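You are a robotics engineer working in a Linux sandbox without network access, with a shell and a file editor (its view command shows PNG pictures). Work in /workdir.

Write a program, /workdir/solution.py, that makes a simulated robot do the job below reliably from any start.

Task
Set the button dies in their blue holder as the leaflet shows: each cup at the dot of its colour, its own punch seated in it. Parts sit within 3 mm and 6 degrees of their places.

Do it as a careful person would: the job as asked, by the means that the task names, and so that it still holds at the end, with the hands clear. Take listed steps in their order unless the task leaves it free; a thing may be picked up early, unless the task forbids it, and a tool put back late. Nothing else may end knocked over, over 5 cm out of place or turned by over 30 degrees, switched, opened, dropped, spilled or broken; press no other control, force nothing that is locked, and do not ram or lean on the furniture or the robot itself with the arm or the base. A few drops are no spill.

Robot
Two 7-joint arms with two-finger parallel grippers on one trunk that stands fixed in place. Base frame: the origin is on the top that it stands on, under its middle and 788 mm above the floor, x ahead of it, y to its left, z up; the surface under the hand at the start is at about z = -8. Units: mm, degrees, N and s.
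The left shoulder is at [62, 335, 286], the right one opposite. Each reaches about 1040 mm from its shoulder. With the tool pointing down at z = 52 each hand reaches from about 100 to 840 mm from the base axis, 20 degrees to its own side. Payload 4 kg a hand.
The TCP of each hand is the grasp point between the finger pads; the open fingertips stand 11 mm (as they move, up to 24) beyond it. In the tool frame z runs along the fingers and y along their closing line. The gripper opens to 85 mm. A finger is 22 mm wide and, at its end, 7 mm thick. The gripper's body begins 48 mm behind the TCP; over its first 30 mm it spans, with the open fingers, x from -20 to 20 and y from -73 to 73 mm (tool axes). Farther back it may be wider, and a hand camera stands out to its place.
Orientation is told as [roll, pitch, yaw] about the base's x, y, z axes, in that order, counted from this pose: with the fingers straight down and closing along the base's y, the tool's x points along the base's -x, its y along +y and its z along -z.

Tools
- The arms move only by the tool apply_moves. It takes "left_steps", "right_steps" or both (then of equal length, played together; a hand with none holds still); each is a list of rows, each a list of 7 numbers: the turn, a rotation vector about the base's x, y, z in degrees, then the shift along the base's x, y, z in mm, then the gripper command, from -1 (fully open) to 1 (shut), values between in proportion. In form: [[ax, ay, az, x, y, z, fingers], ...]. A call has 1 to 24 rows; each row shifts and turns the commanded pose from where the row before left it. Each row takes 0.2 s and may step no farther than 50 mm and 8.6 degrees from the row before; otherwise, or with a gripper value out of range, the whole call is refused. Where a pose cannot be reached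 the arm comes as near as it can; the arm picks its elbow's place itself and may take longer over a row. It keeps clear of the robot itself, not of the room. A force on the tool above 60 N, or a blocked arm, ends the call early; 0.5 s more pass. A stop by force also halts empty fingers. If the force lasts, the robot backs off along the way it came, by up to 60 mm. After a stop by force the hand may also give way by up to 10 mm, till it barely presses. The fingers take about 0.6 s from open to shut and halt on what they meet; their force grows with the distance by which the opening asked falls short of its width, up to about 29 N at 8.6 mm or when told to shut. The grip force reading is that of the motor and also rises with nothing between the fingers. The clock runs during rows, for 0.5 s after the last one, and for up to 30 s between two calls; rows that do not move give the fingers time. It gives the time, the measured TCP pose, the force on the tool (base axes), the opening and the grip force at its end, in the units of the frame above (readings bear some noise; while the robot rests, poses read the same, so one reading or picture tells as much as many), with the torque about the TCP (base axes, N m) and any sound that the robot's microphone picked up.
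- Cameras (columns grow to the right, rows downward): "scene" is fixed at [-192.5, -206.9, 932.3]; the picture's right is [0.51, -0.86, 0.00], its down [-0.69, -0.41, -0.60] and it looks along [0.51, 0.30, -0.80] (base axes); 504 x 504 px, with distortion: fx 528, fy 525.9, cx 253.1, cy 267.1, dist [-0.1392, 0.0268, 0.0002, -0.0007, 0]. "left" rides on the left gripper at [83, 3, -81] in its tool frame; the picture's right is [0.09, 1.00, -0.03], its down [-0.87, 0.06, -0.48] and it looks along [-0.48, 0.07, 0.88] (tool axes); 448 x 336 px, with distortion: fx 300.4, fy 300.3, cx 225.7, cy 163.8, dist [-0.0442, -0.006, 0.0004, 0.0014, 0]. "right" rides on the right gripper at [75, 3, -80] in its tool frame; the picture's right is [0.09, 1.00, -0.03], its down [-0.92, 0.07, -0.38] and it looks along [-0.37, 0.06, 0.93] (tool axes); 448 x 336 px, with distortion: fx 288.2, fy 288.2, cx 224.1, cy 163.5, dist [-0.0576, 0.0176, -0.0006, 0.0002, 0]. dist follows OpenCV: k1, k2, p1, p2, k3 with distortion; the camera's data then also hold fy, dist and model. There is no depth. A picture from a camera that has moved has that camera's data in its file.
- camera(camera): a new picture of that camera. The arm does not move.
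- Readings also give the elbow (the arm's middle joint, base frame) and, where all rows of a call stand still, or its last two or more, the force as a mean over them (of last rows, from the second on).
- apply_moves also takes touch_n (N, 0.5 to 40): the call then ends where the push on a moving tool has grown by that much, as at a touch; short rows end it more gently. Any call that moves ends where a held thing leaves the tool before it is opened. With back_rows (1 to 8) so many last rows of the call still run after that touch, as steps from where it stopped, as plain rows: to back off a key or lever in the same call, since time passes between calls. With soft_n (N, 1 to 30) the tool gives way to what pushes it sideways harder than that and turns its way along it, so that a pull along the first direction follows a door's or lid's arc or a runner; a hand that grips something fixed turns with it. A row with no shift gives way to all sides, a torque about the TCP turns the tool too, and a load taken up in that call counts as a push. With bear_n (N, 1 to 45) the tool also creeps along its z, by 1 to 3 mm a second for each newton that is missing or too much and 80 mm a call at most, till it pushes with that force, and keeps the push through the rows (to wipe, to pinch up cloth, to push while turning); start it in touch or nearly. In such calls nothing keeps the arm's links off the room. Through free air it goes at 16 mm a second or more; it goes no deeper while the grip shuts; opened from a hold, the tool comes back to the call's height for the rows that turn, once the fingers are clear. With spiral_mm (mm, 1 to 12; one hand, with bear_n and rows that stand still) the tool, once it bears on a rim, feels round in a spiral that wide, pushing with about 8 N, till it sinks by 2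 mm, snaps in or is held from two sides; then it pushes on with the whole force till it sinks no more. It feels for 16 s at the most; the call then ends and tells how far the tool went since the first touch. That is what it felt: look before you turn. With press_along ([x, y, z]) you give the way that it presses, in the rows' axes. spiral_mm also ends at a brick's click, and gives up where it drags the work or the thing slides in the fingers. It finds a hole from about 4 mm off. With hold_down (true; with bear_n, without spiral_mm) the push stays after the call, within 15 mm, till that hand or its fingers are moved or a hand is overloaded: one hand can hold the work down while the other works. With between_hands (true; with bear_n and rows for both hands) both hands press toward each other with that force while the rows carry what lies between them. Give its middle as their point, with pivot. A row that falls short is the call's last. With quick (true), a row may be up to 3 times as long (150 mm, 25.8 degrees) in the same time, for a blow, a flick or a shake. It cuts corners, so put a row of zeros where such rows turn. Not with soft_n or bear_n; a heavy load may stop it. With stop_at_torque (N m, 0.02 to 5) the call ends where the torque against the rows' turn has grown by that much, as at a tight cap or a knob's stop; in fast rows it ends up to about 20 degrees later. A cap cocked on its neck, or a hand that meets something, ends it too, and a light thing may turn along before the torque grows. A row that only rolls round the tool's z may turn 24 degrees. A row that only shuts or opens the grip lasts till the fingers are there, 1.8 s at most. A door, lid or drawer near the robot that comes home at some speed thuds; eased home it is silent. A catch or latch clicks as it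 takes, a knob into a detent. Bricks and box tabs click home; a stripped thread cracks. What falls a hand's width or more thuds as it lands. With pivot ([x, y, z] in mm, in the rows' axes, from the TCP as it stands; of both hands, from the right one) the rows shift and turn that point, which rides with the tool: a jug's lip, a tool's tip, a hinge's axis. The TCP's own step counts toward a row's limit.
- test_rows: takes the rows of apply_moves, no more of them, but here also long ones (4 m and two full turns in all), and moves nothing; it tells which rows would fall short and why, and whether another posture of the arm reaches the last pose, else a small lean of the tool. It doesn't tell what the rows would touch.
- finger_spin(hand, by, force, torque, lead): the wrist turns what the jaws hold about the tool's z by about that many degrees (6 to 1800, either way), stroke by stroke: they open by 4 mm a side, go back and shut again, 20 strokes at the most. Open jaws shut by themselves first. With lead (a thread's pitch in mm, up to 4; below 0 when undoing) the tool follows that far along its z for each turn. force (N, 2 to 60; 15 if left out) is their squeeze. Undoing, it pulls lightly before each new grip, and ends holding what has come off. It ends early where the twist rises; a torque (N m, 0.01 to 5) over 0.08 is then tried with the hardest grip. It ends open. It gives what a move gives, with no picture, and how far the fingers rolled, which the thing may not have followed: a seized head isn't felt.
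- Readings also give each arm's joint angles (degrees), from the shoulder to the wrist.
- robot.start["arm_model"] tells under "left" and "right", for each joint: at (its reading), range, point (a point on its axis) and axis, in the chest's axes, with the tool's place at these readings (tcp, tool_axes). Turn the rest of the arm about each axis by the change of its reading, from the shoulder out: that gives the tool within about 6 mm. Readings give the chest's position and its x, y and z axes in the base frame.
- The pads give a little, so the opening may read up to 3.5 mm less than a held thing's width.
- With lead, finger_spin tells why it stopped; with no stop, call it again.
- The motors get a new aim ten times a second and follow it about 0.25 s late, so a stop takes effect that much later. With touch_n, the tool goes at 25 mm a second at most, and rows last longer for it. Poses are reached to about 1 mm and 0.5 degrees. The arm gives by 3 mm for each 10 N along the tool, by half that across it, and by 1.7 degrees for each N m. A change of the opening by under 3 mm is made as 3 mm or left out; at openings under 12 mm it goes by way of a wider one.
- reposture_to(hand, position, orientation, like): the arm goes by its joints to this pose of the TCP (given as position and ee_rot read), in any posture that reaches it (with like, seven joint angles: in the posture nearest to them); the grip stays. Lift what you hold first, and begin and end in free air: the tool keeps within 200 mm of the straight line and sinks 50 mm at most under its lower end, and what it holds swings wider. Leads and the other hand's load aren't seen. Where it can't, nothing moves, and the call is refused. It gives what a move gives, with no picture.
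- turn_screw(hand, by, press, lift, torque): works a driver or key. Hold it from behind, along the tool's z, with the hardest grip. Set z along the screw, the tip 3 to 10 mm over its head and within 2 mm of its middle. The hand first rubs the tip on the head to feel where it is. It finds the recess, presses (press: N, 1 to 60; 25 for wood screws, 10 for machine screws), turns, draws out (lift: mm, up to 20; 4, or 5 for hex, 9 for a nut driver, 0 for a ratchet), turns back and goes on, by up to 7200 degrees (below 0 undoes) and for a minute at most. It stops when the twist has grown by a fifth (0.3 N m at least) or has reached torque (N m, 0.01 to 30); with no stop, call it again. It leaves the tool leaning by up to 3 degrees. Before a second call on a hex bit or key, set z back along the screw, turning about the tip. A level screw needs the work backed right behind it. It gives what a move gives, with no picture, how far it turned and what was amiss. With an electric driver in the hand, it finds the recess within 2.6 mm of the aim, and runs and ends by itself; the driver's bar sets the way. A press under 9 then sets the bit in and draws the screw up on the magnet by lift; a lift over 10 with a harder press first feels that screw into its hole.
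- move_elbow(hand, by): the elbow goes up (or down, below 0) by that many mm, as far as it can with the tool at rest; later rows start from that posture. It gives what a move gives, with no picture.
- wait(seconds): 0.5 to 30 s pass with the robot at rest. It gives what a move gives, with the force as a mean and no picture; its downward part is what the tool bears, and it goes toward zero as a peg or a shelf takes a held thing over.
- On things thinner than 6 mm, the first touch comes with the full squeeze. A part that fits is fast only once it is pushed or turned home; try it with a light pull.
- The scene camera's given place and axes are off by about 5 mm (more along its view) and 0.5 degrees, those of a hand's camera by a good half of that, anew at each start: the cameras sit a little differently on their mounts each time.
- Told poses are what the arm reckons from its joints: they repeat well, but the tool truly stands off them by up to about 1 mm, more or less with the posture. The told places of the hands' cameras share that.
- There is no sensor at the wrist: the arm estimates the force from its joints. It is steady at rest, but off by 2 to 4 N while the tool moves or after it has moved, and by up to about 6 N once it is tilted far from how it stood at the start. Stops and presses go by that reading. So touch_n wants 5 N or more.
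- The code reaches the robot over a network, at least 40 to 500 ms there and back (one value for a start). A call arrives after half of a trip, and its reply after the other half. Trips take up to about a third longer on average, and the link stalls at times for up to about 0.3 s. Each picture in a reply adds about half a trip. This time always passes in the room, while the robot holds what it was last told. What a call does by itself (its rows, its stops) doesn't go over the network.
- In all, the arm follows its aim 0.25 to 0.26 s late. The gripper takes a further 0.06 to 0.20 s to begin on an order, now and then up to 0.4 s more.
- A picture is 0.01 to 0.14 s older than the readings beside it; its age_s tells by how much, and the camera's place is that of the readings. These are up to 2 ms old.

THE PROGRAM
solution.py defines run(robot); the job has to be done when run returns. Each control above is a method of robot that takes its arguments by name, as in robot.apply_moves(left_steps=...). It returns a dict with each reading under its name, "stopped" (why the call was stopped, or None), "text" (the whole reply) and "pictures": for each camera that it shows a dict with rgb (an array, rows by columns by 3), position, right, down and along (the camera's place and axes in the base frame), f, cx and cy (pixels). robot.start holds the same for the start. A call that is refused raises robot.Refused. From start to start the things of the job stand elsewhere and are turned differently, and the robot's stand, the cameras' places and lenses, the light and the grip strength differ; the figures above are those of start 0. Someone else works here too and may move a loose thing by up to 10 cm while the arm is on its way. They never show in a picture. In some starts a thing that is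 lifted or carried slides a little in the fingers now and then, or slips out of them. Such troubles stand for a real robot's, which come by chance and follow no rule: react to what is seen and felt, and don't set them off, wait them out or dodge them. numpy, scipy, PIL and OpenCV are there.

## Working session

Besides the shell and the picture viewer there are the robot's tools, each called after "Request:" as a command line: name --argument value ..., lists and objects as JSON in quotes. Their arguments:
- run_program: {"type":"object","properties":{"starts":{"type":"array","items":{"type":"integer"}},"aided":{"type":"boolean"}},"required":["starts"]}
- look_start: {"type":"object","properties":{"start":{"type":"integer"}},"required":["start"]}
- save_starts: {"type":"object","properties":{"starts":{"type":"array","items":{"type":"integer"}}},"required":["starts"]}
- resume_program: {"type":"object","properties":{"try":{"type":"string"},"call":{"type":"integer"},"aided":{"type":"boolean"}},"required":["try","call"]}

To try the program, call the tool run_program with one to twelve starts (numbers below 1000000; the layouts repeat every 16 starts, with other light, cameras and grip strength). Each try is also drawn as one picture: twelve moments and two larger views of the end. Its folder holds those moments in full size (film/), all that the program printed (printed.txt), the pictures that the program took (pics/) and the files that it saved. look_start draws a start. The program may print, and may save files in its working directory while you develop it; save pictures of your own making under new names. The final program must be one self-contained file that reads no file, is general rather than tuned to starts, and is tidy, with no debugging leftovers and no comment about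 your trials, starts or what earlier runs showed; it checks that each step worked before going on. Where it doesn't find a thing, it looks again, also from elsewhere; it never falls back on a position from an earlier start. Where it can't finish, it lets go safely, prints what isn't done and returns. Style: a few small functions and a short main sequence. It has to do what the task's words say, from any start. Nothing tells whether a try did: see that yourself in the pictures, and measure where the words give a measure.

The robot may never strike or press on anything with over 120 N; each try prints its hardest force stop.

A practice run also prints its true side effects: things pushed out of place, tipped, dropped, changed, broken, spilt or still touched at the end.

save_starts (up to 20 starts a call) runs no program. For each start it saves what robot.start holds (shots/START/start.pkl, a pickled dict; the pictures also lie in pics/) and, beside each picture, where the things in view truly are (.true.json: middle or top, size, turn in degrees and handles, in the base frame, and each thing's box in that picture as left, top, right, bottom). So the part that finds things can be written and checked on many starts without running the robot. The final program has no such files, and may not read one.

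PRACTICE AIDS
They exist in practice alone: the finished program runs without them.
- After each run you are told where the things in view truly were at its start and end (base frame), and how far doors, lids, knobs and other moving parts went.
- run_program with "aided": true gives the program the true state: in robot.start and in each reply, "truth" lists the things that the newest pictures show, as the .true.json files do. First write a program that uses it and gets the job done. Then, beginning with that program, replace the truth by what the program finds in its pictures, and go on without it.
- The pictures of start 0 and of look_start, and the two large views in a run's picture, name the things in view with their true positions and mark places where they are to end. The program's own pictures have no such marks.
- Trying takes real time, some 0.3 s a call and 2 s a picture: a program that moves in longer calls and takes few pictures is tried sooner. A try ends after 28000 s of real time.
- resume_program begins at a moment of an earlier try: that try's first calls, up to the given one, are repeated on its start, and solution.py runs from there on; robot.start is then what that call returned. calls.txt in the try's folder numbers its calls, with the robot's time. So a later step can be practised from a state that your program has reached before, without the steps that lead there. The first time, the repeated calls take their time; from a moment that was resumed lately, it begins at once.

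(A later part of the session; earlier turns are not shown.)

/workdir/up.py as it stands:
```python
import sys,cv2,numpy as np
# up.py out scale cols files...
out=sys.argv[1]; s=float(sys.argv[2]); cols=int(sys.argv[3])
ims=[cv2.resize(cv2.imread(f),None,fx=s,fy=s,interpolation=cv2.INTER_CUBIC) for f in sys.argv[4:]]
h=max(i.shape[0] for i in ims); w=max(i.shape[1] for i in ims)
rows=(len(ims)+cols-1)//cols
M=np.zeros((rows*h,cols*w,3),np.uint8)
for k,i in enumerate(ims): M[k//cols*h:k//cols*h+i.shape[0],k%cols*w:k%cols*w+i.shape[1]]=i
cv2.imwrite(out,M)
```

```bash
cd /workdir; cat > tr.py <<'E'
import json,glob,pickle,sys
for s in sorted(int(d.split('/')[1]) for d in glob.glob('shots/*')):
    T={}
    for f in glob.glob(f'shots/{s}/pics/*.true.json'):
        for t in json.load(open(f))['things']: T[t['name']]=t
    d=pickle.load(open(f'shots/{s}/start.pkl','rb'))
    print('==',s,d['left_position'],d['left_ee_rot'],d['right_position'],d['right_ee_rot'], d['arm_model']['left']['point'][1],d['arm_model']['right']['point'][1])
    for n in ['die holder','green work board','die set leaflet']:
        t=T.get(n)
        if t: print('  ',n,t['centre'],t['size'],t['yaw'],t['foot_top_z'])
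    for k in ['cup','punch']:
        print('  ',k,'; '.join('%s %s d%d h%d t%d z%d'%(c[:3],[int(x) for x in T[n]['centre'][:2]],T[n]['size'][0],T[n]['size'][2],T[n]['tilt'],T[n]['foot_top_z'][0]) for c in ['red','yellow','green','blue','black'] for n in [f'{c} {k} die'] if n in T))
E
python3 tr.py
```

```text
== 0 [395.3, 475.6, 332.1] [0.0, 0.0, -0.1] [375.5, 29.6, 271.4] [0.1, -0.1, 0.1] [61.8, 335.1, 0.0] [64.0, -333.6, 0.0]
   die holder [317.0, -14.0, 27.0] [261.0, 66.0, 23.0] -102.0 [16.0, 38.0]
   green work board [312.0, -13.0, 12.0] [587.0, 213.0, 41.0] -102.0 [-8.0, 33.0]
   die set leaflet [536.0, 51.0, 125.0] [420.0, 193.0, 265.0] -102.0 [-8.0, 257.0]
   cup red [421, 223] d23 h34 t0 z18; yel [275, 201] d26 h34 t0 z16; gre [359, 201] d29 h34 t0 z18; blu [308, 247] d33 h34 t0 z18; bla [406, 152] d38 h34 t0 z18
   punch red [338, -202] d23 h37 t0 z16; yel [193, -187] d26 h37 t0 z16; gre [290, -232] d29 h37 t0 z16; blu [311, -291] d33 h37 t0 z16; bla [209, -249] d38 h37 t0 z16
== 1 [433.5, 453.3, 357.9] [0.0, 0.0, 0.1] [373.6, 43.4, 280.2] [0.0, 0.0, 0.0] [61.4, 335.2, 0.0] [64.1, -333.5, 0.0]
   die holder [293.0, 25.0, 30.0] [260.0, 66.0, 23.0] -89.0 [19.0, 41.0]
   green work board [288.0, 24.0, 15.0] [584.0, 212.0, 41.0] -89.0 [-5.0, 36.0]
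   die set leaflet [490.0, 139.0, 128.0] [420.0, 193.0, 265.0] -89.0 [-5.0, 260.0]
   cup red [339, 278] d23 h34 t0 z21; yel [226, 208] d25 h34 t0 z21; gre [224, 276] d29 h34 t0 z21; blu [284, 243] d33 h34 t0 z21; bla [341, 206] d38 h34 t0 z21
   punch red [362, -144] d23 h37 t0 z19; yel [219, -169] d25 h37 t0 z19; gre [303, -197] d29 h37 t0 z19; bla [251, -237] d38 h37 t0 z19
== 2 [371.8, 447.3, 359.1] [-0.1, 0.0, 0.2] [375.5, 19.5, 309.4] [-0.2, 0.0, 0.0] [59.9, 335.4, 0.0] [64.0, -333.6, 0.0]
   die holder [230.0, 21.0, 28.0] [274.0, 69.0, 24.0] -99.0 [16.0, 39.0]
   green work board [225.0, 22.0, 12.0] [615.0, 223.0, 43.0] -99.0 [-9.0, 34.0]
   die set leaflet [463.0, 97.0, 124.0] [420.0, 193.0, 265.0] -99.0 [-9.0, 256.0]
   cup red [324, 276] d24 h36 t0 z18; yel [193, 224] d27 h36 t0 z18; gre [204, 294] d31 h36 t0 z18; blu [259, 250] d35 h36 t0 z18; bla [312, 201] d40 h36 t0 z18
   punch red [154, -171] d24 h39 t0 z16; yel [231, -190] d27 h39 t0 z16; gre [183, -214] d31 h39 t0 z16; blu [248, -264] d35 h39 t0 z16; bla [105, -232] d40 h39 t0 z16
== 3 [344.3, 523.7, 367.1] [0.0, 0.0, 0.1] [375.0, 24.6, 272.5] [0.0, 0.0, 0.1] [58.6, 335.2, 0.0] [64.0, -333.6, 0.0]
   die holder [284.0, 85.0, 27.0] [272.0, 69.0, 24.0] -85.0 [15.0, 38.0]
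   green work board [279.0, 85.0, 11.0] [611.0, 222.0, 42.0] -85.0 [-10.0, 32.0]
   die set leaflet [493.0, 214.0, 123.0] [420.0, 193.0, 265.0] -85.0 [-10.0, 255.0]
   cup red [315, 353] d24 h35 t0 z17; yel [201, 272] d27 h35 t0 z17; gre [195, 343] d31 h35 t0 z17; blu [259, 313] d34 h35 t0 z17; bla [322, 279] d39 h35 t0 z17
   punch red [367, -95] d24 h38 t0 z15; yel [214, -109] d27 h38 t0 z15; gre [308, -148] d31 h38 t0 z15; blu [356, -185] d34 h38 t0 z15; bla [230, -184] d39 h38 t0 z15
== 4 [410.9, 427.0, 311.9] [-0.3, -0.1, 0.1] [375.9, 14.9, 304.1] [0.0, 0.0, -0.1] [62.9, 334.6, 0.0] [64.0, -333.6, 0.0]
   die holder [297.0, 77.0, 32.0] [272.0, 69.0, 24.0] -84.0 [20.0, 43.0]
   green work board [292.0, 76.0, 16.0] [611.0, 222.0, 42.0] -84.0 [-5.0, 38.0]
   die set leaflet [504.0, 209.0, 128.0] [420.0, 193.0, 265.0] -84.0 [-5.0, 261.0]
   cup red [323, 345] d24 h35 t0 z22; yel [211, 262] d27 h35 t0 z22; gre [268, 304] d31 h35 t0 z22; blu [203, 333] d34 h35 t0 z22; bla [331, 271] d39 h35 t0 z22
   punch red [259, -106] d24 h38 t0 z20; yel [373, -84] d27 h38 t0 z20; gre [379, -154] d31 h38 t0 z20; blu [323, -156] d34 h38 t0 z20; bla [258, -207] d39 h38 t0 z20
== 5 [469.1, 609.2, 290.1] [0.0, 0.0, 0.0] [371.0, 55.8, 277.3] [0.0, 0.1, 0.1] [58.4, 335.1, 0.0] [64.2, -333.4, 0.0]
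   die holder [277.0, 44.0, 34.0] [264.0, 67.0, 23.0] -82.0 [22.0, 45.0]
   green work board [272.0, 44.0, 19.0] [594.0, 215.0, 41.0] -82.0 [-2.0, 40.0]
   die set leaflet [460.0, 181.0, 131.0] [420.0, 193.0, 265.0] -82.0 [-2.0, 264.0]
   cup red [294, 306] d23 h34 t0 z24; gre [178, 290] d30 h34 t0 z24; blu [242, 264] d34 h34 t0 z24; bla [304, 234] d38 h34 t0 z24
   punch red [367, -132] d23 h37 t0 z22; yel [257, -147] d26 h37 t0 z22; gre [359, -193] d30 h37 t0 z22; blu [316, -175] d34 h37 t0 z22; bla [239, -229] d38 h37 t0 z22
== 6 [365.4, 509.8, 373.2] [0.0, -0.2, 0.0] [369.1, 72.3, 282.0] [0.0, 0.0, -0.1] [59.6, 335.4, 0.0] [64.2, -333.3, 0.0]
   die holder [251.0, 8.0, 34.0] [258.0, 66.0, 22.0] -98.0 [23.0, 45.0]
   green work board [246.0, 9.0, 19.0] [580.0, 211.0, 40.0] -98.0 [-1.0, 39.0]
   die set leaflet [464.0, 91.0, 132.0] [420.0, 193.0, 265.0] -98.0 [-1.0, 265.0]
   cup red [335, 250] d22 h34 t0 z25; yel [213, 198] d25 h34 t0 z25; gre [222, 265] d29 h34 t0 z25; blu [275, 224] d33 h34 t0 z25; bla [326, 179] d37 h34 t0 z25
   punch red [292, -183] d22 h37 t0 z23; yel [151, -181] d25 h37 t0 z23; blu [210, -215] d33 h37 t0 z23; bla [166, -236] d37 h37 t0 z23
== 7 [465.8, 503.3, 332.1] [0.0, 0.0, 0.0] [376.6, 16.5, 313.4] [0.1, -0.1, -0.2] [60.2, 335.4, 0.0] [64.0, -333.6, 0.0]
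   die holder [320.0, 48.0, 27.0] [262.0, 66.0, 23.0] -89.0 [15.0, 38.0]
   green work board [315.0, 48.0, 12.0] [588.0, 213.0, 41.0] -89.0 [-8.0, 32.0]
   die set leaflet [518.0, 162.0, 124.0] [420.0, 193.0, 265.0] -89.0 [-8.0, 257.0]
   cup red [368, 304] d23 h34 t0 z17; yel [253, 233] d26 h34 t0 z17; gre [252, 302] d29 h34 t0 z17; blu [311, 269] d33 h34 t0 z17; bla [369, 231] d38 h34 t0 z17
   punch red [271, -128] d23 h37 t0 z15; yel [378, -120] d26 h37 t0 z15; gre [319, -181] d29 h37 t0 z15; blu [373, -214] d33 h37 t0 z15; bla [268, -183] d38 h37 t0 z15
== 8 [417.7, 467.6, 295.8] [0.0, 0.0, 0.0] [376.3, 12.8, 275.6] [0.0, -0.1, 0.0] [61.9, 335.0, 0.0] [63.9, -333.7, 0.0]
   die holder [299.0, 112.0, 27.0] [266.0, 67.0, 23.0] -87.0 [15.0, 38.0]
   green work board [294.0, 112.0, 12.0] [598.0, 217.0, 41.0] -87.0 [-9.0, 33.0]
   die set leaflet [492.0, 233.0, 124.0] [420.0, 193.0, 265.0] -87.0 [-9.0, 256.0]
   cup red [337, 373] d23 h35 t0 z17; yel [224, 297] d26 h35 t0 z17; gre [220, 366] d30 h35 t0 z17; blu [281, 335] d34 h35 t0 z17; bla [341, 300] d39 h35 t0 z17
   punch red [372, -65] d23 h38 t0 z15; yel [243, -60] d26 h38 t0 z15; gre [310, -123] d30 h38 t0 z15; blu [364, -159] d34 h38 t0 z15
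== 9 [421.5, 464.3, 271.3] [0.0, -0.1, 0.0] [375.1, 24.5, 356.7] [0.0, 0.1, 0.0] [62.2, 334.9, 0.0] [64.0, -333.6, 0.0]
   die set leaflet [460.0, 112.0, 127.0] [420.0, 193.0, 265.0] -97.0 [-6.0, 260.0]
   cup red [332, 276] d23 h35 t0 z20; yel [208, 222] d26 h35 t0 z20; gre [216, 290] d30 h35 t0 z20; blu [271, 249] d34 h35 t0 z20; bla [323, 204] d38 h35 t0 z20
   punch red [183, -149] d23 h37 t0 z18; yel [264, -150] d26 h37 t0 z18; gre [214, -179] d30 h37 t0 z18; blu [296, -224] d34 h37 t0 z18; bla [149, -230] d38 h37 t0 z18
== 10 [482.3, 589.0, 273.7] [0.0, 0.0, -0.1] [376.3, 2.1, 355.1] [0.0, 0.0, -0.1] [59.0, 335.3, 0.0] [64.0, -333.6, 0.0]
   cup red [433, 227] d23 h34 t0 z15; yel [287, 198] d25 h34 t0 z16; gre [351, 221] d29 h34 t0 z16; blu [299, 264] d33 h34 t0 z16; bla [400, 175] d38 h34 t0 z16
   punch red [239, -173] d23 h37 t0 z15; yel [354, -184] d25 h37 t0 z15; gre [280, -227] d29 h37 t0 z15; blu [340, -237] d33 h37 t0 z15; bla [198, -233] d38 h37 t0 z15
== 11 [452.4, 525.3, 311.6] [0.0, 0.0, 0.1] [375.3, 26.3, 349.8] [0.0, 0.0, 0.0] [59.7, 335.4, 0.0] [64.1, -333.5, 0.0]
   die set leaflet [463.0, 134.0, 132.0] [420.0, 193.0, 265.0] -93.0 [-1.0, 264.0]
   cup red [324, 291] d23 h35 t0 z25; yel [202, 229] d26 h35 t0 z25; gre [222, 273] d30 h35 t0 z23; blu [264, 260] d34 h35 t0 z25; bla [320, 218] d39 h35 t0 z25
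   punch red [197, -127] d23 h38 t0 z23; yel [304, -174] d26 h38 t0 z23; gre [300, -236] d30 h38 t0 z23; blu [247, -186] d34 h38 t0 z23; bla [155, -232] d39 h38 t0 z23
== 12 [354.3, 516.6, 359.4] [-0.1, -0.1, -0.4] [372.1, 58.7, 293.4] [0.0, -0.1, -0.1] [59.0, 335.3, 0.0] [64.2, -333.3, 0.0]
   die holder [264.0, 62.0, 27.0] [262.0, 66.0, 23.0] -90.0 [15.0, 38.0]
   green work board [259.0, 62.0, 12.0] [588.0, 213.0, 41.0] -90.0 [-8.0, 33.0]
   die set leaflet [463.0, 173.0, 124.0] [420.0, 193.0, 265.0] -90.0 [-8.0, 257.0]
   cup red [181, 267] d23 h34 t0 z15; yel [340, 301] d26 h34 t0 z15; gre [199, 316] d29 h34 t0 z17; blu [258, 282] d33 h34 t0 z17; bla [315, 244] d38 h34 t0 z17
   punch red [323, -113] d23 h37 t0 z15; yel [224, -108] d26 h37 t0 z15; gre [274, -157] d29 h37 t0 z15; blu [313, -183] d33 h37 t0 z15; bla [219, -178] d38 h37 t0 z15
== 13 [437.7, 604.8, 283.0] [0.0, 0.0, 0.0] [375.9, 19.2, 325.4] [0.0, 0.0, 0.0] [57.9, 335.0, 0.0] [64.0, -333.6, 0.0]
   die set leaflet [510.0, 104.0, 129.0] [420.0, 193.0, 265.0] -100.0 [-3.0, 262.0]
   cup red [390, 277] d23 h35 t0 z23; yel [261, 228] d26 h35 t0 z23; gre [273, 297] d30 h35 t0 z23; blu [327, 253] d34 h35 t0 z23; bla [377, 204] d39 h35 t0 z23
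   punch red [321, -173] d23 h38 t0 z21; yel [183, -162] d26 h38 t0 z21; gre [310, -245] d30 h38 t0 z21; blu [242, -210] d34 h38 t0 z21; bla [176, -223] d39 h38 t0 z21
== 14 [419.2, 466.7, 308.4] [0.0, 0.0, 0.0] [375.9, 9.8, 261.3] [0.0, 0.0, 0.0] [62.4, 334.8, 0.0] [63.9, -333.7, 0.0]
   die holder [315.0, 77.0, 28.0] [264.0, 67.0, 23.0] -81.0 [17.0, 40.0]
   green work board [310.0, 76.0, 14.0] [594.0, 216.0, 41.0] -81.0 [-7.0, 34.0]
   die set leaflet [495.0, 217.0, 126.0] [420.0, 193.0, 265.0] -81.0 [-7.0, 258.0]
   cup red [326, 339] d23 h34 t0 z19; yel [222, 252] d26 h34 t0 z19; gre [211, 320] d30 h34 t0 z19; blu [275, 296] d34 h34 t0 z19; bla [338, 267] d38 h34 t0 z19
   punch red [260, -122] d23 h37 t0 z17; yel [404, -106] d26 h37 t0 z17; gre [341, -147] d30 h37 t0 z17; blu [416, -171] d34 h37 t0 z17; bla [298, -199] d38 h37 t0 z17
== 15 [386.0, 579.6, 372.8] [0.1, -0.1, 0.0] [375.8, 14.8, 337.1] [0.0, 0.0, 0.0] [58.6, 335.2, 0.0] [64.0, -333.6, 0.0]
   die holder [270.0, 80.0, 32.0] [272.0, 69.0, 24.0] -100.0 [21.0, 44.0]
   green work board [265.0, 80.0, 17.0] [611.0, 222.0, 42.0] -100.0 [-4.0, 38.0]
   die set leaflet [506.0, 148.0, 129.0] [420.0, 193.0, 265.0] -100.0 [-4.0, 261.0]
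   cup red [371, 329] d24 h35 t0 z23; yel [240, 281] d27 h35 t0 z23; gre [253, 351] d31 h35 t0 z23; blu [306, 305] d34 h35 t0 z23; bla [357, 256] d39 h35 t0 z23
   punch red [175, -85] d24 h38 t0 z21; yel [297, -106] d27 h38 t0 z21; gre [292, -185] d31 h38 t0 z21; blu [221, -168] d34 h38 t0 z21; bla [157, -179] d39 h38 t0 z21
== 16 [440.0, 610.3, 286.9] [0.0, -0.1, -0.1] [375.0, 32.3, 345.9] [0.1, -0.1, 0.0] [57.5, 334.8, 0.0] [64.1, -333.5, 0.0]
   die set leaflet [536.0, 51.0, 125.0] [420.0, 193.0, 265.0] -102.0 [-8.0, 257.0]
   cup red [421, 223] d23 h34 t0 z18; yel [275, 201] d26 h34 t0 z16; gre [359, 201] d29 h34 t0 z18; blu [308, 247] d33 h34 t0 z18; bla [406, 152] d38 h34 t0 z18
   punch red [338, -202] d23 h37 t0 z16; yel [193, -187] d26 h37 t0 z16; gre [290, -232] d29 h37 t0 z16; blu [311, -291] d33 h37 t0 z16; bla [209, -249] d38 h37 t0 z16
== 17 [377.2, 501.1, 333.8] [0.0, -0.2, 0.0] [371.5, 59.5, 310.5] [0.0, 0.0, 0.0] [60.1, 335.4, 0.0] [64.2, -333.3, 0.0]
   die holder [293.0, 25.0, 30.0] [260.0, 66.0, 23.0] -89.0 [19.0, 41.0]
   green work board [288.0, 24.0, 15.0] [584.0, 212.0, 41.0] -89.0 [-5.0, 36.0]
   die set leaflet [490.0, 139.0, 128.0] [420.0, 193.0, 265.0] -89.0 [-5.0, 260.0]
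   cup red [339, 278] d23 h34 t0 z21; yel [226, 208] d25 h34 t0 z21; gre [224, 276] d29 h34 t0 z21; blu [284, 243] d33 h34 t0 z21; bla [341, 206] d38 h34 t0 z21
   punch red [362, -144] d23 h37 t0 z19; yel [219, -169] d25 h37 t0 z19; gre [303, -197] d29 h37 t0 z19; blu [345, -235] d33 h37 t0 z19
== 18 [415.7, 524.3, 316.2] [0.0, 0.0, 0.0] [374.8, 32.4, 323.9] [0.1, -0.1, 0.0] [59.7, 335.4, 0.0] [64.1, -333.5, 0.0]
   die holder [230.0, 21.0, 28.0] [274.0, 69.0, 24.0] -99.0 [16.0, 39.0]
   die set leaflet [463.0, 97.0, 124.0] [420.0, 193.0, 265.0] -99.0 [-9.0, 256.0]
   cup red [324, 276] d24 h36 t0 z18; yel [193, 224] d27 h36 t0 z18; gre [204, 294] d31 h36 t0 z18; blu [259, 250] d35 h36 t0 z18; bla [312, 201] d40 h36 t0 z18
   punch red [154, -171] d24 h39 t0 z16; yel [231, -190] d27 h39 t0 z16; gre [183, -214] d31 h39 t0 z16; blu [248, -264] d35 h39 t0 z16; bla [105, -232] d40 h39 t0 z16
== 19 [440.4, 610.0, 292.8] [0.0, 0.0, 0.1] [452.8, 77.9, 324.6] [0.0, 0.2, -0.3] [58.1, 335.0, 0.0] [63.9, -333.7, 0.0]
   die set leaflet [493.0, 214.0, 123.0] [420.0, 193.0, 265.0] -85.0 [-10.0, 255.0]
   cup red [315, 353] d24 h35 t0 z17; yel [201, 272] d27 h35 t0 z17; gre [195, 343] d31 h35 t0 z17; blu [259, 313] d34 h35 t0 z17; bla [322, 279] d39 h35 t0 z17
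   punch red [367, -95] d24 h38 t0 z15; yel [214, -109] d27 h38 t0 z15; gre [308, -148] d31 h38 t0 z15; blu [356, -185] d34 h38 t0 z15; bla [230, -184] d39 h38 t0 z15
== 32 [410.0, 483.6, 343.8] [0.0, 0.0, 0.0] [372.5, 54.0, 321.9] [0.0, 0.0, 0.0] [60.5, 335.3, 0.0] [64.2, -333.4, 0.0]
   die holder [317.0, -14.0, 27.0] [261.0, 66.0, 23.0] -102.0 [16.0, 38.0]
   green work board [312.0, -13.0, 12.0] [587.0, 213.0, 41.0] -102.0 [-8.0, 33.0]
   die set leaflet [536.0, 51.0, 125.0] [420.0, 193.0, 265.0] -102.0 [-8.0, 257.0]
   cup red [421, 223] d23 h34 t0 z18; yel [275, 201] d26 h34 t0 z16; gre [359, 201] d29 h34 t0 z18; blu [308, 247] d33 h34 t0 z18; bla [406, 152] d38 h34 t0 z18
   punch red [338, -202] d23 h37 t0 z16; yel [193, -187] d26 h37 t0 z16; gre [290, -232] d29 h37 t0 z16; blu [311, -291] d33 h37 t0 z16; bla [209, -249] d38 h37 t0 z16
== 48 [422.7, 557.9, 345.6] [0.0, 0.0, 0.0] [376.0, 27.3, 288.4] [0.1, -0.1, -0.1] [58.9, 335.3, 0.0] [64.0, -333.6, 0.0]
   die holder [317.0, -14.0, 27.0] [261.0, 66.0, 23.0] -102.0 [16.0, 38.0]
   green work board [312.0, -13.0, 12.0] [587.0, 213.0, 41.0] -102.0 [-8.0, 33.0]
   die set leaflet [536.0, 51.0, 125.0] [420.0, 193.0, 265.0] -102.0 [-8.0, 257.0]
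   cup red [421, 223] d23 h34 t0 z18; yel [275, 201] d26 h34 t0 z16; gre [359, 201] d29 h34 t0 z18; blu [308, 247] d33 h34 t0 z18; bla [406, 152] d38 h34 t0 z18
   punch red [338, -202] d23 h37 t0 z16; yel [193, -187] d26 h37 t0 z16; gre [290, -232] d29 h37 t0 z16; blu [311, -291] d33 h37 t0 z16; bla [209, -249] d38 h37 t0 z16
```

```bash
cd /workdir; cat > lib.py <<'E'
import numpy as np, pickle
from scipy.spatial.transform import Rotation as Rot
DOWN=np.diag([-1.,1,-1])
def att(yaw,pitch=0,roll=0): return Rot.from_euler('xyz',[roll,pitch,yaw],degrees=True).as_matrix()@DOWN
class Arm:
    def __init__(s,robot,side):
        s.robot=robot;s.side=side;s.grip=-1;s.r=robot.start;s.log=[]
    @property
    def p(s): return np.array(s.r[s.side+'_position'],float)
    @property
    def R(s): return Rot.from_euler('xyz',s.r[s.side+'_ee_rot'],degrees=True).as_matrix()@DOWN
    def say(s,t=''):
        r=s.r;k=s.side
        print(t,k,'t',r['clock'],'p',r[k+'_position'],'rot',r[k+'_ee_rot'],'F',r[k+'_force'],'T',r[k+'_ft_torque'],'open',r[k+'_opening'],r[k+'_gripper_force'],'stop',r['stopped'])
    def rows(s,rows,**kw):
        s.r=s.robot.apply_moves(**{s.side+'_steps':[[float(x) for x in r] for r in rows]},**kw); return s.r
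    def go(s,p,R=None,step=45,**kw):
        R=s.R if R is None else R
        d=np.array(p,float)-s.p; w=Rot.from_matrix(R@s.R.T).as_rotvec(degrees=True)
        n=int(max(1,np.ceil(np.linalg.norm(d)/step),np.ceil(np.linalg.norm(w)/8.4)))
        row=[*(w/n),*(d/n),s.grip]
        while n>0:
            s.rows([row]*min(n,24),**kw);n-=24
            if s.r['stopped']:break
        s.say('go %s'%np.round(p,1))
    def jaw(s,mm):
        s.grip=float(np.clip(1-2*mm/85,-1,1)); s.rows([[0]*6+[s.grip]]); s.say('jaw %s'%mm)
    def pic(s,name,cam=None):
        cam=cam or s.side
        r=s.robot.camera(camera=cam)
        pickle.dump(r,open(name+'.pkl','wb'))
        return r
def truth(r): return {t['name']:t for t in (r['truth']['things'] if isinstance(r['truth'],dict) else r['truth'])}
E
cat lib.py > solution.py; cat >> solution.py <<'E'
def run(robot):
    L=Arm(robot,'left');R=Arm(robot,'right')
    T=truth(robot.start); print(T.keys())
    H=np.array(T['die holder']['centre'])
    R.go([H[0]+60,H[1]+80,260],att(-12,-25)); r=R.pic('leaf'); print(r['text']); print(R.r['text'], R.r['pictures'].keys())
    R.go([H[0]-30,H[1],170],att(0)); R.pic('rh0')
    R.go([H[0],H[1]-30,170],att(80)); R.pic('rh1')
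    print(R.r['right_joint angles'])
    R.go([H[0],H[1]+30,170],att(-80)); R.pic('rh2')
    print(R.r['right_joint angles'])
    R.go([250,-230,170],att(0)); R.pic('rp0')
    P=np.array(T['green punch die']['centre'])
    R.go([P[0],P[1],90],att(0)); R.pic('rp1')
    R.go([P[0],P[1],100],att(0,-30)); R.pic('rp2')
    R.go([300,-300,220],att(0)); 
    L.go([320,220,260],att(0));
    L.go([320,220,170],att(0)); L.pic('lc0')
    P=np.array(T['yellow cup die']['centre'])
    L.go([P[0],P[1],90],att(0)); L.pic('lc1')
    L.go([P[0],P[1],100],att(0,-30)); L.pic('lc2')
    L.go([P[0]+60,P[1],120],att(-80)); L.pic('lc3')
    print(L.r['left_joint angles'])
    L.go([P[0]+60,P[1],120],att(80)); L.pic('lc4')
    print(L.r['left_joint angles'])
    L.go([H[0]-30,H[1],170],att(0)); L.pic('lh0')
    print(L.r['left_joint angles'])
E
```

```text
(no output)
```

Request:
run_program --starts '[0]' --aided true

```text
start 0: the program ran to its end; ended at 44 s after 28 calls; force stops 0; side effects: none; picture: runs/003_start0/film.png
truly, at the start (base frame, mm): red cup die middle [421.0, 223.0, 35.0], turned -102.0 degrees; red punch die middle [338.0, -202.0, 34.0], turned 94.0 degrees; yellow cup die middle [275.0, 201.0, 33.0], turned -97.0 degrees; yellow punch die middle [193.0, -187.0, 34.0], turned 129.0 degrees; green cup die middle [359.0, 201.0, 35.0], turned 157.0 degrees; green punch die middle [290.0, -232.0, 34.0], turned 36.0 degrees; blue cup die middle [308.0, 247.0, 35.0], turned 48.0 degrees; blue punch die middle [311.0, -291.0, 34.0], turned 46.0 degrees; black cup die middle [406.0, 152.0, 35.0], turned -78.0 degrees; black punch die middle [209.0, -249.0, 34.0], turned -39.0 degrees; die set leaflet middle [536.0, 51.0, 125.0], turned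 -102.0 degrees; die holder middle [317.0, -14.0, 27.0], turned -102.0 degrees; green work board middle [312.0, -13.0, 12.0], turned -102.0 degrees; starch bottle trigger middle [555.0, -189.0, 172.0], turned to -0.0 degrees (shut 0.0, open 20.0); iron heat dial middle [531.0, 359.0, 71.0], turned to 0.0 degrees (shut 0.0, open 270.0); coat button middle [408.0, 594.0, -1.0], turned -91.0 degrees
truly, at the end (base frame, mm): red cup die middle [421.0, 223.0, 35.0], turned -102.0 degrees; red punch die middle [338.0, -202.0, 34.0], turned 94.0 degrees; yellow cup die middle [275.0, 201.0, 33.0], turned -97.0 degrees; yellow punch die middle [193.0, -187.0, 34.0], turned 129.0 degrees; green cup die middle [359.0, 201.0, 35.0], turned 157.0 degrees; green punch die middle [290.0, -232.0, 34.0], turned 36.0 degrees; blue cup die middle [308.0, 247.0, 35.0], turned 48.0 degrees; blue punch die middle [311.0, -291.0, 34.0], turned 46.0 degrees; black cup die middle [406.0, 152.0, 35.0], turned -78.0 degrees; black punch die middle [209.0, -249.0, 34.0], turned -39.0 degrees; die holder middle [317.0, -14.0, 27.0], turned -102.0 degrees; green work board middle [312.0, -13.0, 12.0], turned -102.0 degrees; thread spool middle [302.0, -404.0, 18.0], turned -113.0 degrees; spare bobbin middle [250.0, -424.0, -2.0], turned -98.0 degrees; thread spool middle [332.0, -468.0, 18.0], turned -167.0 degrees; spare bobbin middle [187.0, -395.0, -2.0], turned -76.0 degrees
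truly, parts that move: starch bottle trigger turns from 0 (shut) to 20 (open) degrees: -0 at the start, -0 to -0 on the way, -0 at the end; iron heat dial turns from 0 (shut) to 270 (open) degrees: 0 at the start, 0 to 0 on the way, 0 at the end
24.7, 7.2, 89.3, 24.2, 62.3, 93.0]
right_elbow: [123.0, -164.9, 667.9]
right joints allow a turn about the tool's z of: [300.0, -90.0]
chest position: [-0.2, 0.1, 285.7]
chest axes: [[1.0, 0.0, 0.0], [0.0, 1.0, 0.0], [0.0, 0.0, 1.0]] dict_keys([])
go [287. -14. 170.] right t 3.7 p [286.9, -13.7, 169.8] rot [0.1, -0.2, 0.0] F [0.0, 1.2, -0.8] T [0.02, 0.08, 0.1] open 85.3 0.2 stop None
go [317. -44. 170.] right t 7.2 p [318.0, -44.0, 169.9] rot [-0.2, 0.1, 80.0] F [-1.3, 1.2, 0.0] T [-0.14, -0.42, -0.03] open 85.3 0.0 stop None
[5.3, 35.1, -63.9, 108.5, 36.9, 60.2, 175.1]
go [317.  16. 170.] right t 12.5 p [315.6, 15.9, 169.5] rot [0.2, 0.1, -80.1] F [-1.0, -0.1, -1.3] T [0.02, -0.29, -0.06] open 85.3 0.0 stop None
[38.2, 26.8, -21.5, 101.3, 11.9, 53.9, 35.2]
go [ 250 -230  170] right t 16.0 p [249.6, -229.9, 170.6] rot [0.0, -0.1, 0.1] F [0.3, 1.9, -0.4] T [-0.05, 0.09, 0.05] open 85.3 0.0 stop None
go [ 290. -232.   90.] right t 18.2 p [289.1, -232.3, 89.8] rot [0.0, 0.1, -0.1] F [-0.9, 1.4, -1.1] T [-0.16, -0.21, 0.0] open 85.3 0.1 stop None
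go [ 290. -232.  100.] right t 20.2 p [290.4, -232.3, 93.4] rot [-0.2, -8.7, 0.3] F [-0.7, 1.0, -2.0] T [-0.01, -0.26, -0.12] open 85.3 0.0 stop None
go [ 300 -300  220] right t 22.6 p [300.0, -299.2, 219.9] rot [0.2, 0.0, -0.4] F [-0.2, 0.8, -1.9] T [0.05, -0.02, -0.1] open 85.3 0.1 stop None
go [320 220 260] left t 26.7 p [319.7, 220.2, 259.6] rot [0.2, 0.0, 0.0] F [-2.2, -0.4, 1.8] T [0.16, -0.19, 0.11] open 85.3 0.0 stop None
go [320 220 170] left t 27.9 p [319.9, 220.3, 169.8] rot [0.0, 0.2, -0.1] F [-2.5, -1.6, 2.4] T [0.33, -0.39, -0.05] open 85.3 0.1 stop None
go [275. 201.  90.] left t 29.8 p [275.2, 201.7, 90.1] rot [-0.2, -0.1, 0.0] F [-0.7, 0.3, 0.5] T [0.06, -0.1, -0.01] open 85.3 0.0 stop None
go [275. 201. 100.] left t 31.5 p [275.7, 200.6, 93.0] rot [-0.3, -5.8, 0.1] F [-1.3, -0.3, 2.1] T [0.16, -0.25, -0.02] open 85.3 0.0 stop None
go [335. 201. 120.] left t 34.8 p [334.9, 200.4, 119.8] rot [-0.1, 0.1, -80.2] F [-3.4, -0.1, 0.3] T [0.11, -0.45, -0.08] open 85.3 0.2 stop None
[81.5, 43.6, 87.5, 129.6, -51.8, 61.0, -63.1]
go [335. 201. 120.] left t 40.1 p [333.7, 202.9, 119.7] rot [0.1, 0.1, 63.4] F [-2.1, -1.4, -0.2] T [0.45, -0.46, -0.02] open 85.3 0.1 stop None
[68.9, 88.8, 128.0, 129.7, -62.4, 117.5, -175.3]
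go [287. -14. 170.] left t 43.0 p [286.7, -14.7, 170.1] rot [0.4, 0.2, -0.2] F [-0.4, -1.0, 0.4] T [0.25, -0.05, 0.14] open 85.3 0.1 stop None
[102.9, 71.6, 110.4, 106.2, -65.7, 103.4, -170.3]
```

```bash
cd /workdir; D=runs/003_start0; ls $D $D/pics; head -70 $D/printed.txt; cat $D/calls.txt | head -40; python3 up.py v/a.jpg 2 2 $(ls $D/pics/*.png | grep -v 000_ | head -6);  python3 up.py v/b.jpg 2 2 $(ls $D/pics/*.png | grep -v 000_| tail -n +7 | head -6)
```

```text
runs/003_start0:
calls.txt
film
film.png
lc0.pkl
lc1.pkl
lc2.pkl
lc3.pkl
lc4.pkl
leaf.pkl
lh0.pkl
pics
printed.txt
rh0.pkl
rh1.pkl
rh2.pkl
rp0.pkl
rp1.pkl
rp2.pkl
solution.py

runs/003_start0/pics:
000_left.json
000_left.png
000_right.json
000_right.png
000_scene.json
000_scene.png
002_right.json
002_right.png
004_right.json
004_right.png
007_right.json
007_right.png
010_right.json
010_right.png
012_right.json
012_right.png
015_right.json
015_right.png
017_right.json
017_right.png
022_left.json
022_left.png
024_left.json
024_left.png
026_left.json
026_left.png
029_left.json
029_left.png
032_left.json
032_left.png
034_left.json
034_left.png
dict_keys(['red cup die', 'red punch die', 'yellow cup die', 'yellow punch die', 'green cup die', 'green punch die', 'blue cup die', 'blue punch die', 'black cup die', 'black punch die', 'die set leaflet', 'die holder', 'green work board', 'starch bottle trigger', 'iron heat dial', 'coat button'])
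go [377.  66. 260.] right t 1.5 p [376.6, 65.9, 260.5] rot [0.0, -25.0, -12.0] F [0.2, 0.3, -0.6] T [0.18, -0.02, -0.15] open 85.3 0.0 stop None
taken
clock: 1.5
left_position: [395.3, 475.7, 332.0]
left_ee_rot: [0.0, 0.1, -0.1]
left_force: [0.0, 0.0, 0.0]
left_ft_torque: [0.0, 0.0, 0.0]
left_opening: 85.3
left_gripper_force: 0.1
left_joint angles: [19.6, 9.7, 51.8, 94.6, -7.6, 79.5, -146.7]
left_elbow: [133.9, 312.0, 699.9]
right_position: [376.6, 65.9, 260.5]
right_ee_rot: [0.0, -25.0, -12.0]
right_force: [0.2, 0.3, -0.6]
right_ft_torque: [0.18, -0.02, -0.15]
right_opening: 85.3
right_gripper_force: 0.0
right_joint angles: [70.7, 24.7, 7.2, 89.3, 24.2, 62.3, 93.0]
right_elbow: [123.0, -164.9, 667.9]
right joints allow a turn about the tool's z of: [300.0, -90.0]
chest position: [-0.2, 0.1, 285.7]
chest axes: [[1.0, 0.0, 0.0], [0.0, 1.0, 0.0], [0.0, 0.0, 1.0]] dict_keys([])
go [287. -14. 170.] right t 3.7 p [286.9, -13.7, 169.8] rot [0.1, -0.2, 0.0] F [0.0, 1.2, -0.8] T [0.02, 0.08, 0.1] open 85.3 0.2 stop None
go [317. -44. 170.] right t 7.2 p [318.0, -44.0, 169.9] rot [-0.2, 0.1, 80.0] F [-1.3, 1.2, 0.0] T [-0.14, -0.42, -0.03] open 85.3 0.0 stop None
[5.3, 35.1, -63.9, 108.5, 36.9, 60.2, 175.1]
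go [317.  16. 170.] right t 12.5 p [315.6, 15.9, 169.5] rot [0.2, 0.1, -80.1] F [-1.0, -0.1, -1.3] T [0.02, -0.29, -0.06] open 85.3 0.0 stop None
[38.2, 26.8, -21.5, 101.3, 11.9, 53.9, 35.2]
go [ 250 -230  170] right t 16.0 p [249.6, -229.9, 170.6] rot [0.0, -0.1, 0.1] F [0.3, 1.9, -0.4] T [-0.05, 0.09, 0.05] open 85.3 0.0 stop None
go [ 290. -232.   90.] right t 18.2 p [289.1, -232.3, 89.8] rot [0.0, 0.1, -0.1] F [-0.9, 1.4, -1.1] T [-0.16, -0.21, 0.0] open 85.3 0.1 stop None
go [ 290. -232.  100.] right t 20.2 p [290.4, -232.3, 93.4] rot [-0.2, -8.7, 0.3] F [-0.7, 1.0, -2.0] T [-0.01, -0.26, -0.12] open 85.3 0.0 stop None
go [ 300 -300  220] right t 22.6 p [300.0, -299.2, 219.9] rot [0.2, 0.0, -0.4] F [-0.2, 0.8, -1.9] T [0.05, -0.02, -0.1] open 85.3 0.1 stop None
go [320 220 260] left t 26.7 p [319.7, 220.2, 259.6] rot [0.2, 0.0, 0.0] F [-2.2, -0.4, 1.8] T [0.16, -0.19, 0.11] open 85.3 0.0 stop None
go [320 220 170] left t 27.9 p [319.9, 220.3, 169.8] rot [0.0, 0.2, -0.1] F [-2.5, -1.6, 2.4] T [0.33, -0.39, -0.05] open 85.3 0.1 stop None
go [275. 201.  90.] left t 29.8 p [275.2, 201.7, 90.1] rot [-0.2, -0.1, 0.0] F [-0.7, 0.3, 0.5] T [0.06, -0.1, -0.01] open 85.3 0.0 stop None
go [275. 201. 100.] left t 31.5 p [275.7, 200.6, 93.0] rot [-0.3, -5.8, 0.1] F [-1.3, -0.3, 2.1] T [0.16, -0.25, -0.02] open 85.3 0.0 stop None
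go [335. 201. 120.] left t 34.8 p [334.9, 200.4, 119.8] rot [-0.1, 0.1, -80.2] F [-3.4, -0.1, 0.3] T [0.11, -0.45, -0.08] open 85.3 0.2 stop None
[81.5, 43.6, 87.5, 129.6, -51.8, 61.0, -63.1]
go [335. 201. 120.] left t 40.1 p [333.7, 202.9, 119.7] rot [0.1, 0.1, 63.4] F [-2.1, -1.4, -0.2] T [0.45, -0.46, -0.02] open 85.3 0.1 stop None
[68.9, 88.8, 128.0, 129.7, -62.4, 117.5, -175.3]
go [287. -14. 170.] left t 43.0 p [286.7, -14.7, 170.1] rot [0.4, 0.2, -0.2] F [-0.4, -1.0, 0.4] T [0.25, -0.05, 0.14] open 85.3 0.1 stop None
[102.9, 71.6, 110.4, 106.2, -65.7, 103.4, -170.3]
1 1.5 s apply_moves
2 1.8 s camera
3 3.7 s apply_moves
4 4.0 s camera
5 7.2 s apply_moves
6 7.5 s camera
7 12.5 s apply_moves
8 12.8 s camera
9 16.0 s apply_moves
10 16.3 s camera
11 18.2 s apply_moves
12 18.5 s camera
13 20.2 s apply_moves
14 20.5 s camera
15 22.6 s apply_moves
16 26.7 s apply_moves
17 27.9 s apply_moves
18 28.2 s camera
19 29.8 s apply_moves
20 30.1 s camera
21 31.5 s apply_moves
22 31.8 s camera
23 34.8 s apply_moves
24 35.1 s camera
25 40.1 s apply_moves
26 40.4 s camera
27 43.0 s apply_moves
28 43.3 s camera
```

View /workdir/v/a.jpg

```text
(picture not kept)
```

View /workdir/v/b.jpg

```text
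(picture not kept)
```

```bash
cd /workdir; cat > geo.py <<'E'
import numpy as np, cv2, pickle
from scipy.spatial.transform import Rotation as Rot
from scipy.optimize import least_squares
class View:
    def __init__(s,pic,fix=np.zeros(6)):
        s.pic=pic; s.rgb=pic['rgb']
        s.K=np.array([[pic['f'],0,pic['cx']],[0,pic.get('fy',pic['f']),pic['cy']],[0,0,1.]]); s.dist=np.array(pic['dist'],float)
        R=Rot.from_matrix(np.column_stack([pic['right'],pic['down'],pic['along']])).as_matrix()
        s.p=np.array(pic['position'])+R@fix[:3]; s.R=R@Rot.from_rotvec(fix[3:],degrees=True).as_matrix()
    def px(s,P):
        c=(np.asarray(P,float)-s.p)@s.R
        x,y=c[...,0]/c[...,2],c[...,1]/c[...,2]; k1,k2,p1,p2,k3=s.dist; r=x*x+y*y
        g=1+k1*r+k2*r*r+k3*r**3
        return np.stack([s.K[0,0]*(x*g+2*p1*x*y+p2*(r+2*x*x))+s.K[0,2],s.K[1,1]*(y*g+p1*(r+2*y*y)+2*p2*x*y)+s.K[1,2]],-1)
    def on(s,uv,z):
        n=cv2.undistortPoints(np.array(uv,float).reshape(-1,1,2),s.K,s.dist).reshape(-1,2)
        d=np.c_[n,np.ones(len(n))]@s.R.T
        return s.p+d*((z-s.p[2])/d[:,2:])
def load(f,cam=None):
    r=pickle.load(open(f,'rb')); return r['pictures'][cam or list(r['pictures'])[0]]
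E
cat > t1.py <<'E'
from geo import *
pics=[load(f'runs/003_start0/{n}.pkl') for n in ['rh0','rh1','rh2']]
obs=[]
for p in pics:
    v=View(p); g=v.rgb.max(2)
    n,l,st,c=cv2.connectedComponentsWithStats((g<42).astype('u1'))
    o=[]
    for i in range(1,n):
        P=v.on(c[i],38)[0]
        if 50<st[i,4]<400 and abs((P[:2]-[317,-14])@[np.cos(np.radians(-12)),np.sin(np.radians(-12))]-5)<8 and abs(P[1]+14)<125: o.append((P[1],c[i],P,st[i,4]))
    o.sort(key=lambda a:-a[0]); print([(np.round(a[2],1),a[3]) for a in o]); obs.append(np.array([a[1] for a in o]))
def res(x):
    P=np.c_[x[7:].reshape(5,2),np.full(5,x[6])]
    return np.concatenate([(View(p,x[:6]).px(P)-o).ravel()/.2 for p,o in zip(pics,obs)]+[x[:3]/3,x[3:6]/.3])
x0=np.r_[np.zeros(6),38,View(pics[0]).on(obs[0],38)[:,:2].ravel()]
r=least_squares(res,x0); print(np.round(r.x,2),np.round(r.fun*.2,2)); print(np.sqrt(np.diag(np.linalg.inv(r.jac.T@r.jac))).round(2))
P=r.x[7:].reshape(5,2); a=np.radians(-12); print((P-[317,-14])@np.array([[np.cos(a),-np.sin(a)],[np.sin(a),np.cos(a)]]), np.linalg.norm(np.diff(P,axis=0),axis=1))
im=load('runs/003_start0/leaf.pkl')['rgb'][::-1,::-1,::-1]
cv2.imwrite('v/a.jpg',cv2.resize(im[0:260,30:440],None,fx=3.2,fy=3.2,interpolation=cv2.INTER_CUBIC))
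E
python3 t1.py
```

```text
[(array([346.8,  82.3,  38. ]), np.int32(110)), (array([336.7,  36.3,  38. ]), np.int32(131)), (array([326.2, -11.5,  38. ]), np.int32(146)), (array([315.3, -61. ,  38. ]), np.int32(146)), (array([ 304. , -113.2,   38. ]), np.int32(152))]
[(array([346.5,  86.1,  38. ]), np.int32(83)), (array([336.5,  40.2,  38. ]), np.int32(104)), (array([326.1,  -7.5,  38. ]), np.int32(140)), (array([315.2, -56.7,  38. ]), np.int32(177)), (array([ 303.8, -109.2,   38. ]), np.int32(228))]
[(array([353., 109.,  38.]), np.int32(183)), (array([342.9,  81. ,  38. ]), np.int32(220)), (array([332.9,  35.1,  38. ]), np.int32(184)), (array([322.5, -12.7,  38. ]), np.int32(152)), (array([311.7, -62.2,  38. ]), np.int32(118)), (array([ 300.2, -114.3,   38. ]), np.int32(95))]Traceback (most recent call last):
  File "/workdir/t1.py", line 16, in <module>
    r=least_squares(res,x0); print(np.round(r.x,2),np.round(r.fun*.2,2)); print(np.sqrt(np.diag(np.linalg.inv(r.jac.T@r.jac))).round(2))
    return func(*args, **kwargs)
    vector_fun = VectorFunction(
        fun_wrapped,
    ...<6 lines>...
        workers=workers
    )
    self._update_fun()
    ~~~~~~~~~~~~~~~~^^
    self.f = self.fun_wrapped(xp_copy(self.x))
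             ~~~~~~~~~~~~~~~~^^^^^^^^^^^^^^^^^
    return np.atleast_1d(self.fun(x))
                         ~~~~~~~~^^^
    return self.f(x, *self.args, **self.kwargs)
           ~~~~~~^^^^^^^^^^^^^^^^^^^^^^^^^^^^^^
  File "/workdir/t1.py", line 14, in res
    return np.concatenate([(View(p,x[:6]).px(P)-o).ravel()/.2 for p,o in zip(pics,obs)]+[x[:3]/3,x[3:6]/.3])
                            ~~~~~~~~~~~~~~~~~~~^~
ValueError: operands could not be broadcast together with shapes (5,2) (6,2) 
```

View /workdir/v/a.jpg

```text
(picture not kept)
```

```bash
cd /workdir; rm v/*; sed -i 's/abs(P\[1\]+14)<125/abs(P[1]+14)<110/' t1.py; python3 t1.py 2>&1 | tail -n +4
```

```text
[ 2.4700e+00 -4.7900e+00 -1.6900e+00 -1.0000e-02 -5.0000e-02 -6.0000e-02
  3.2890e+01  3.4467e+02  8.6260e+01  3.3447e+02  3.9270e+01  3.2383e+02
 -9.6500e+00  3.1277e+02 -6.0250e+01  3.0114e+02 -1.1380e+02] [-0.11  0.03 -0.1   0.07 -0.05  0.14  0.1   0.17  0.02  0.04  0.07  0.02
  0.05  0.07  0.06  0.03  0.04 -0.25  0.03 -0.    0.02 -0.06 -0.02 -0.04
 -0.07 -0.03 -0.05 -0.19 -0.01  0.03  0.16 -0.32 -0.11 -0.01 -0.03 -0.04]
[0.72 2.15 2.89 0.11 0.15 0.28 4.76 0.67 1.75 0.37 0.93 0.12 0.13 0.3
 0.82 0.62 1.76]
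[[   6.21867395  103.81711004]
 [   6.01740462   55.73794315]
 [   5.77573562    5.67674071]
 [   5.47997975  -46.12191603]
 [   5.23307414 -100.92006246]] [48.07958816 50.06178577 51.79950107 54.79870267]
```

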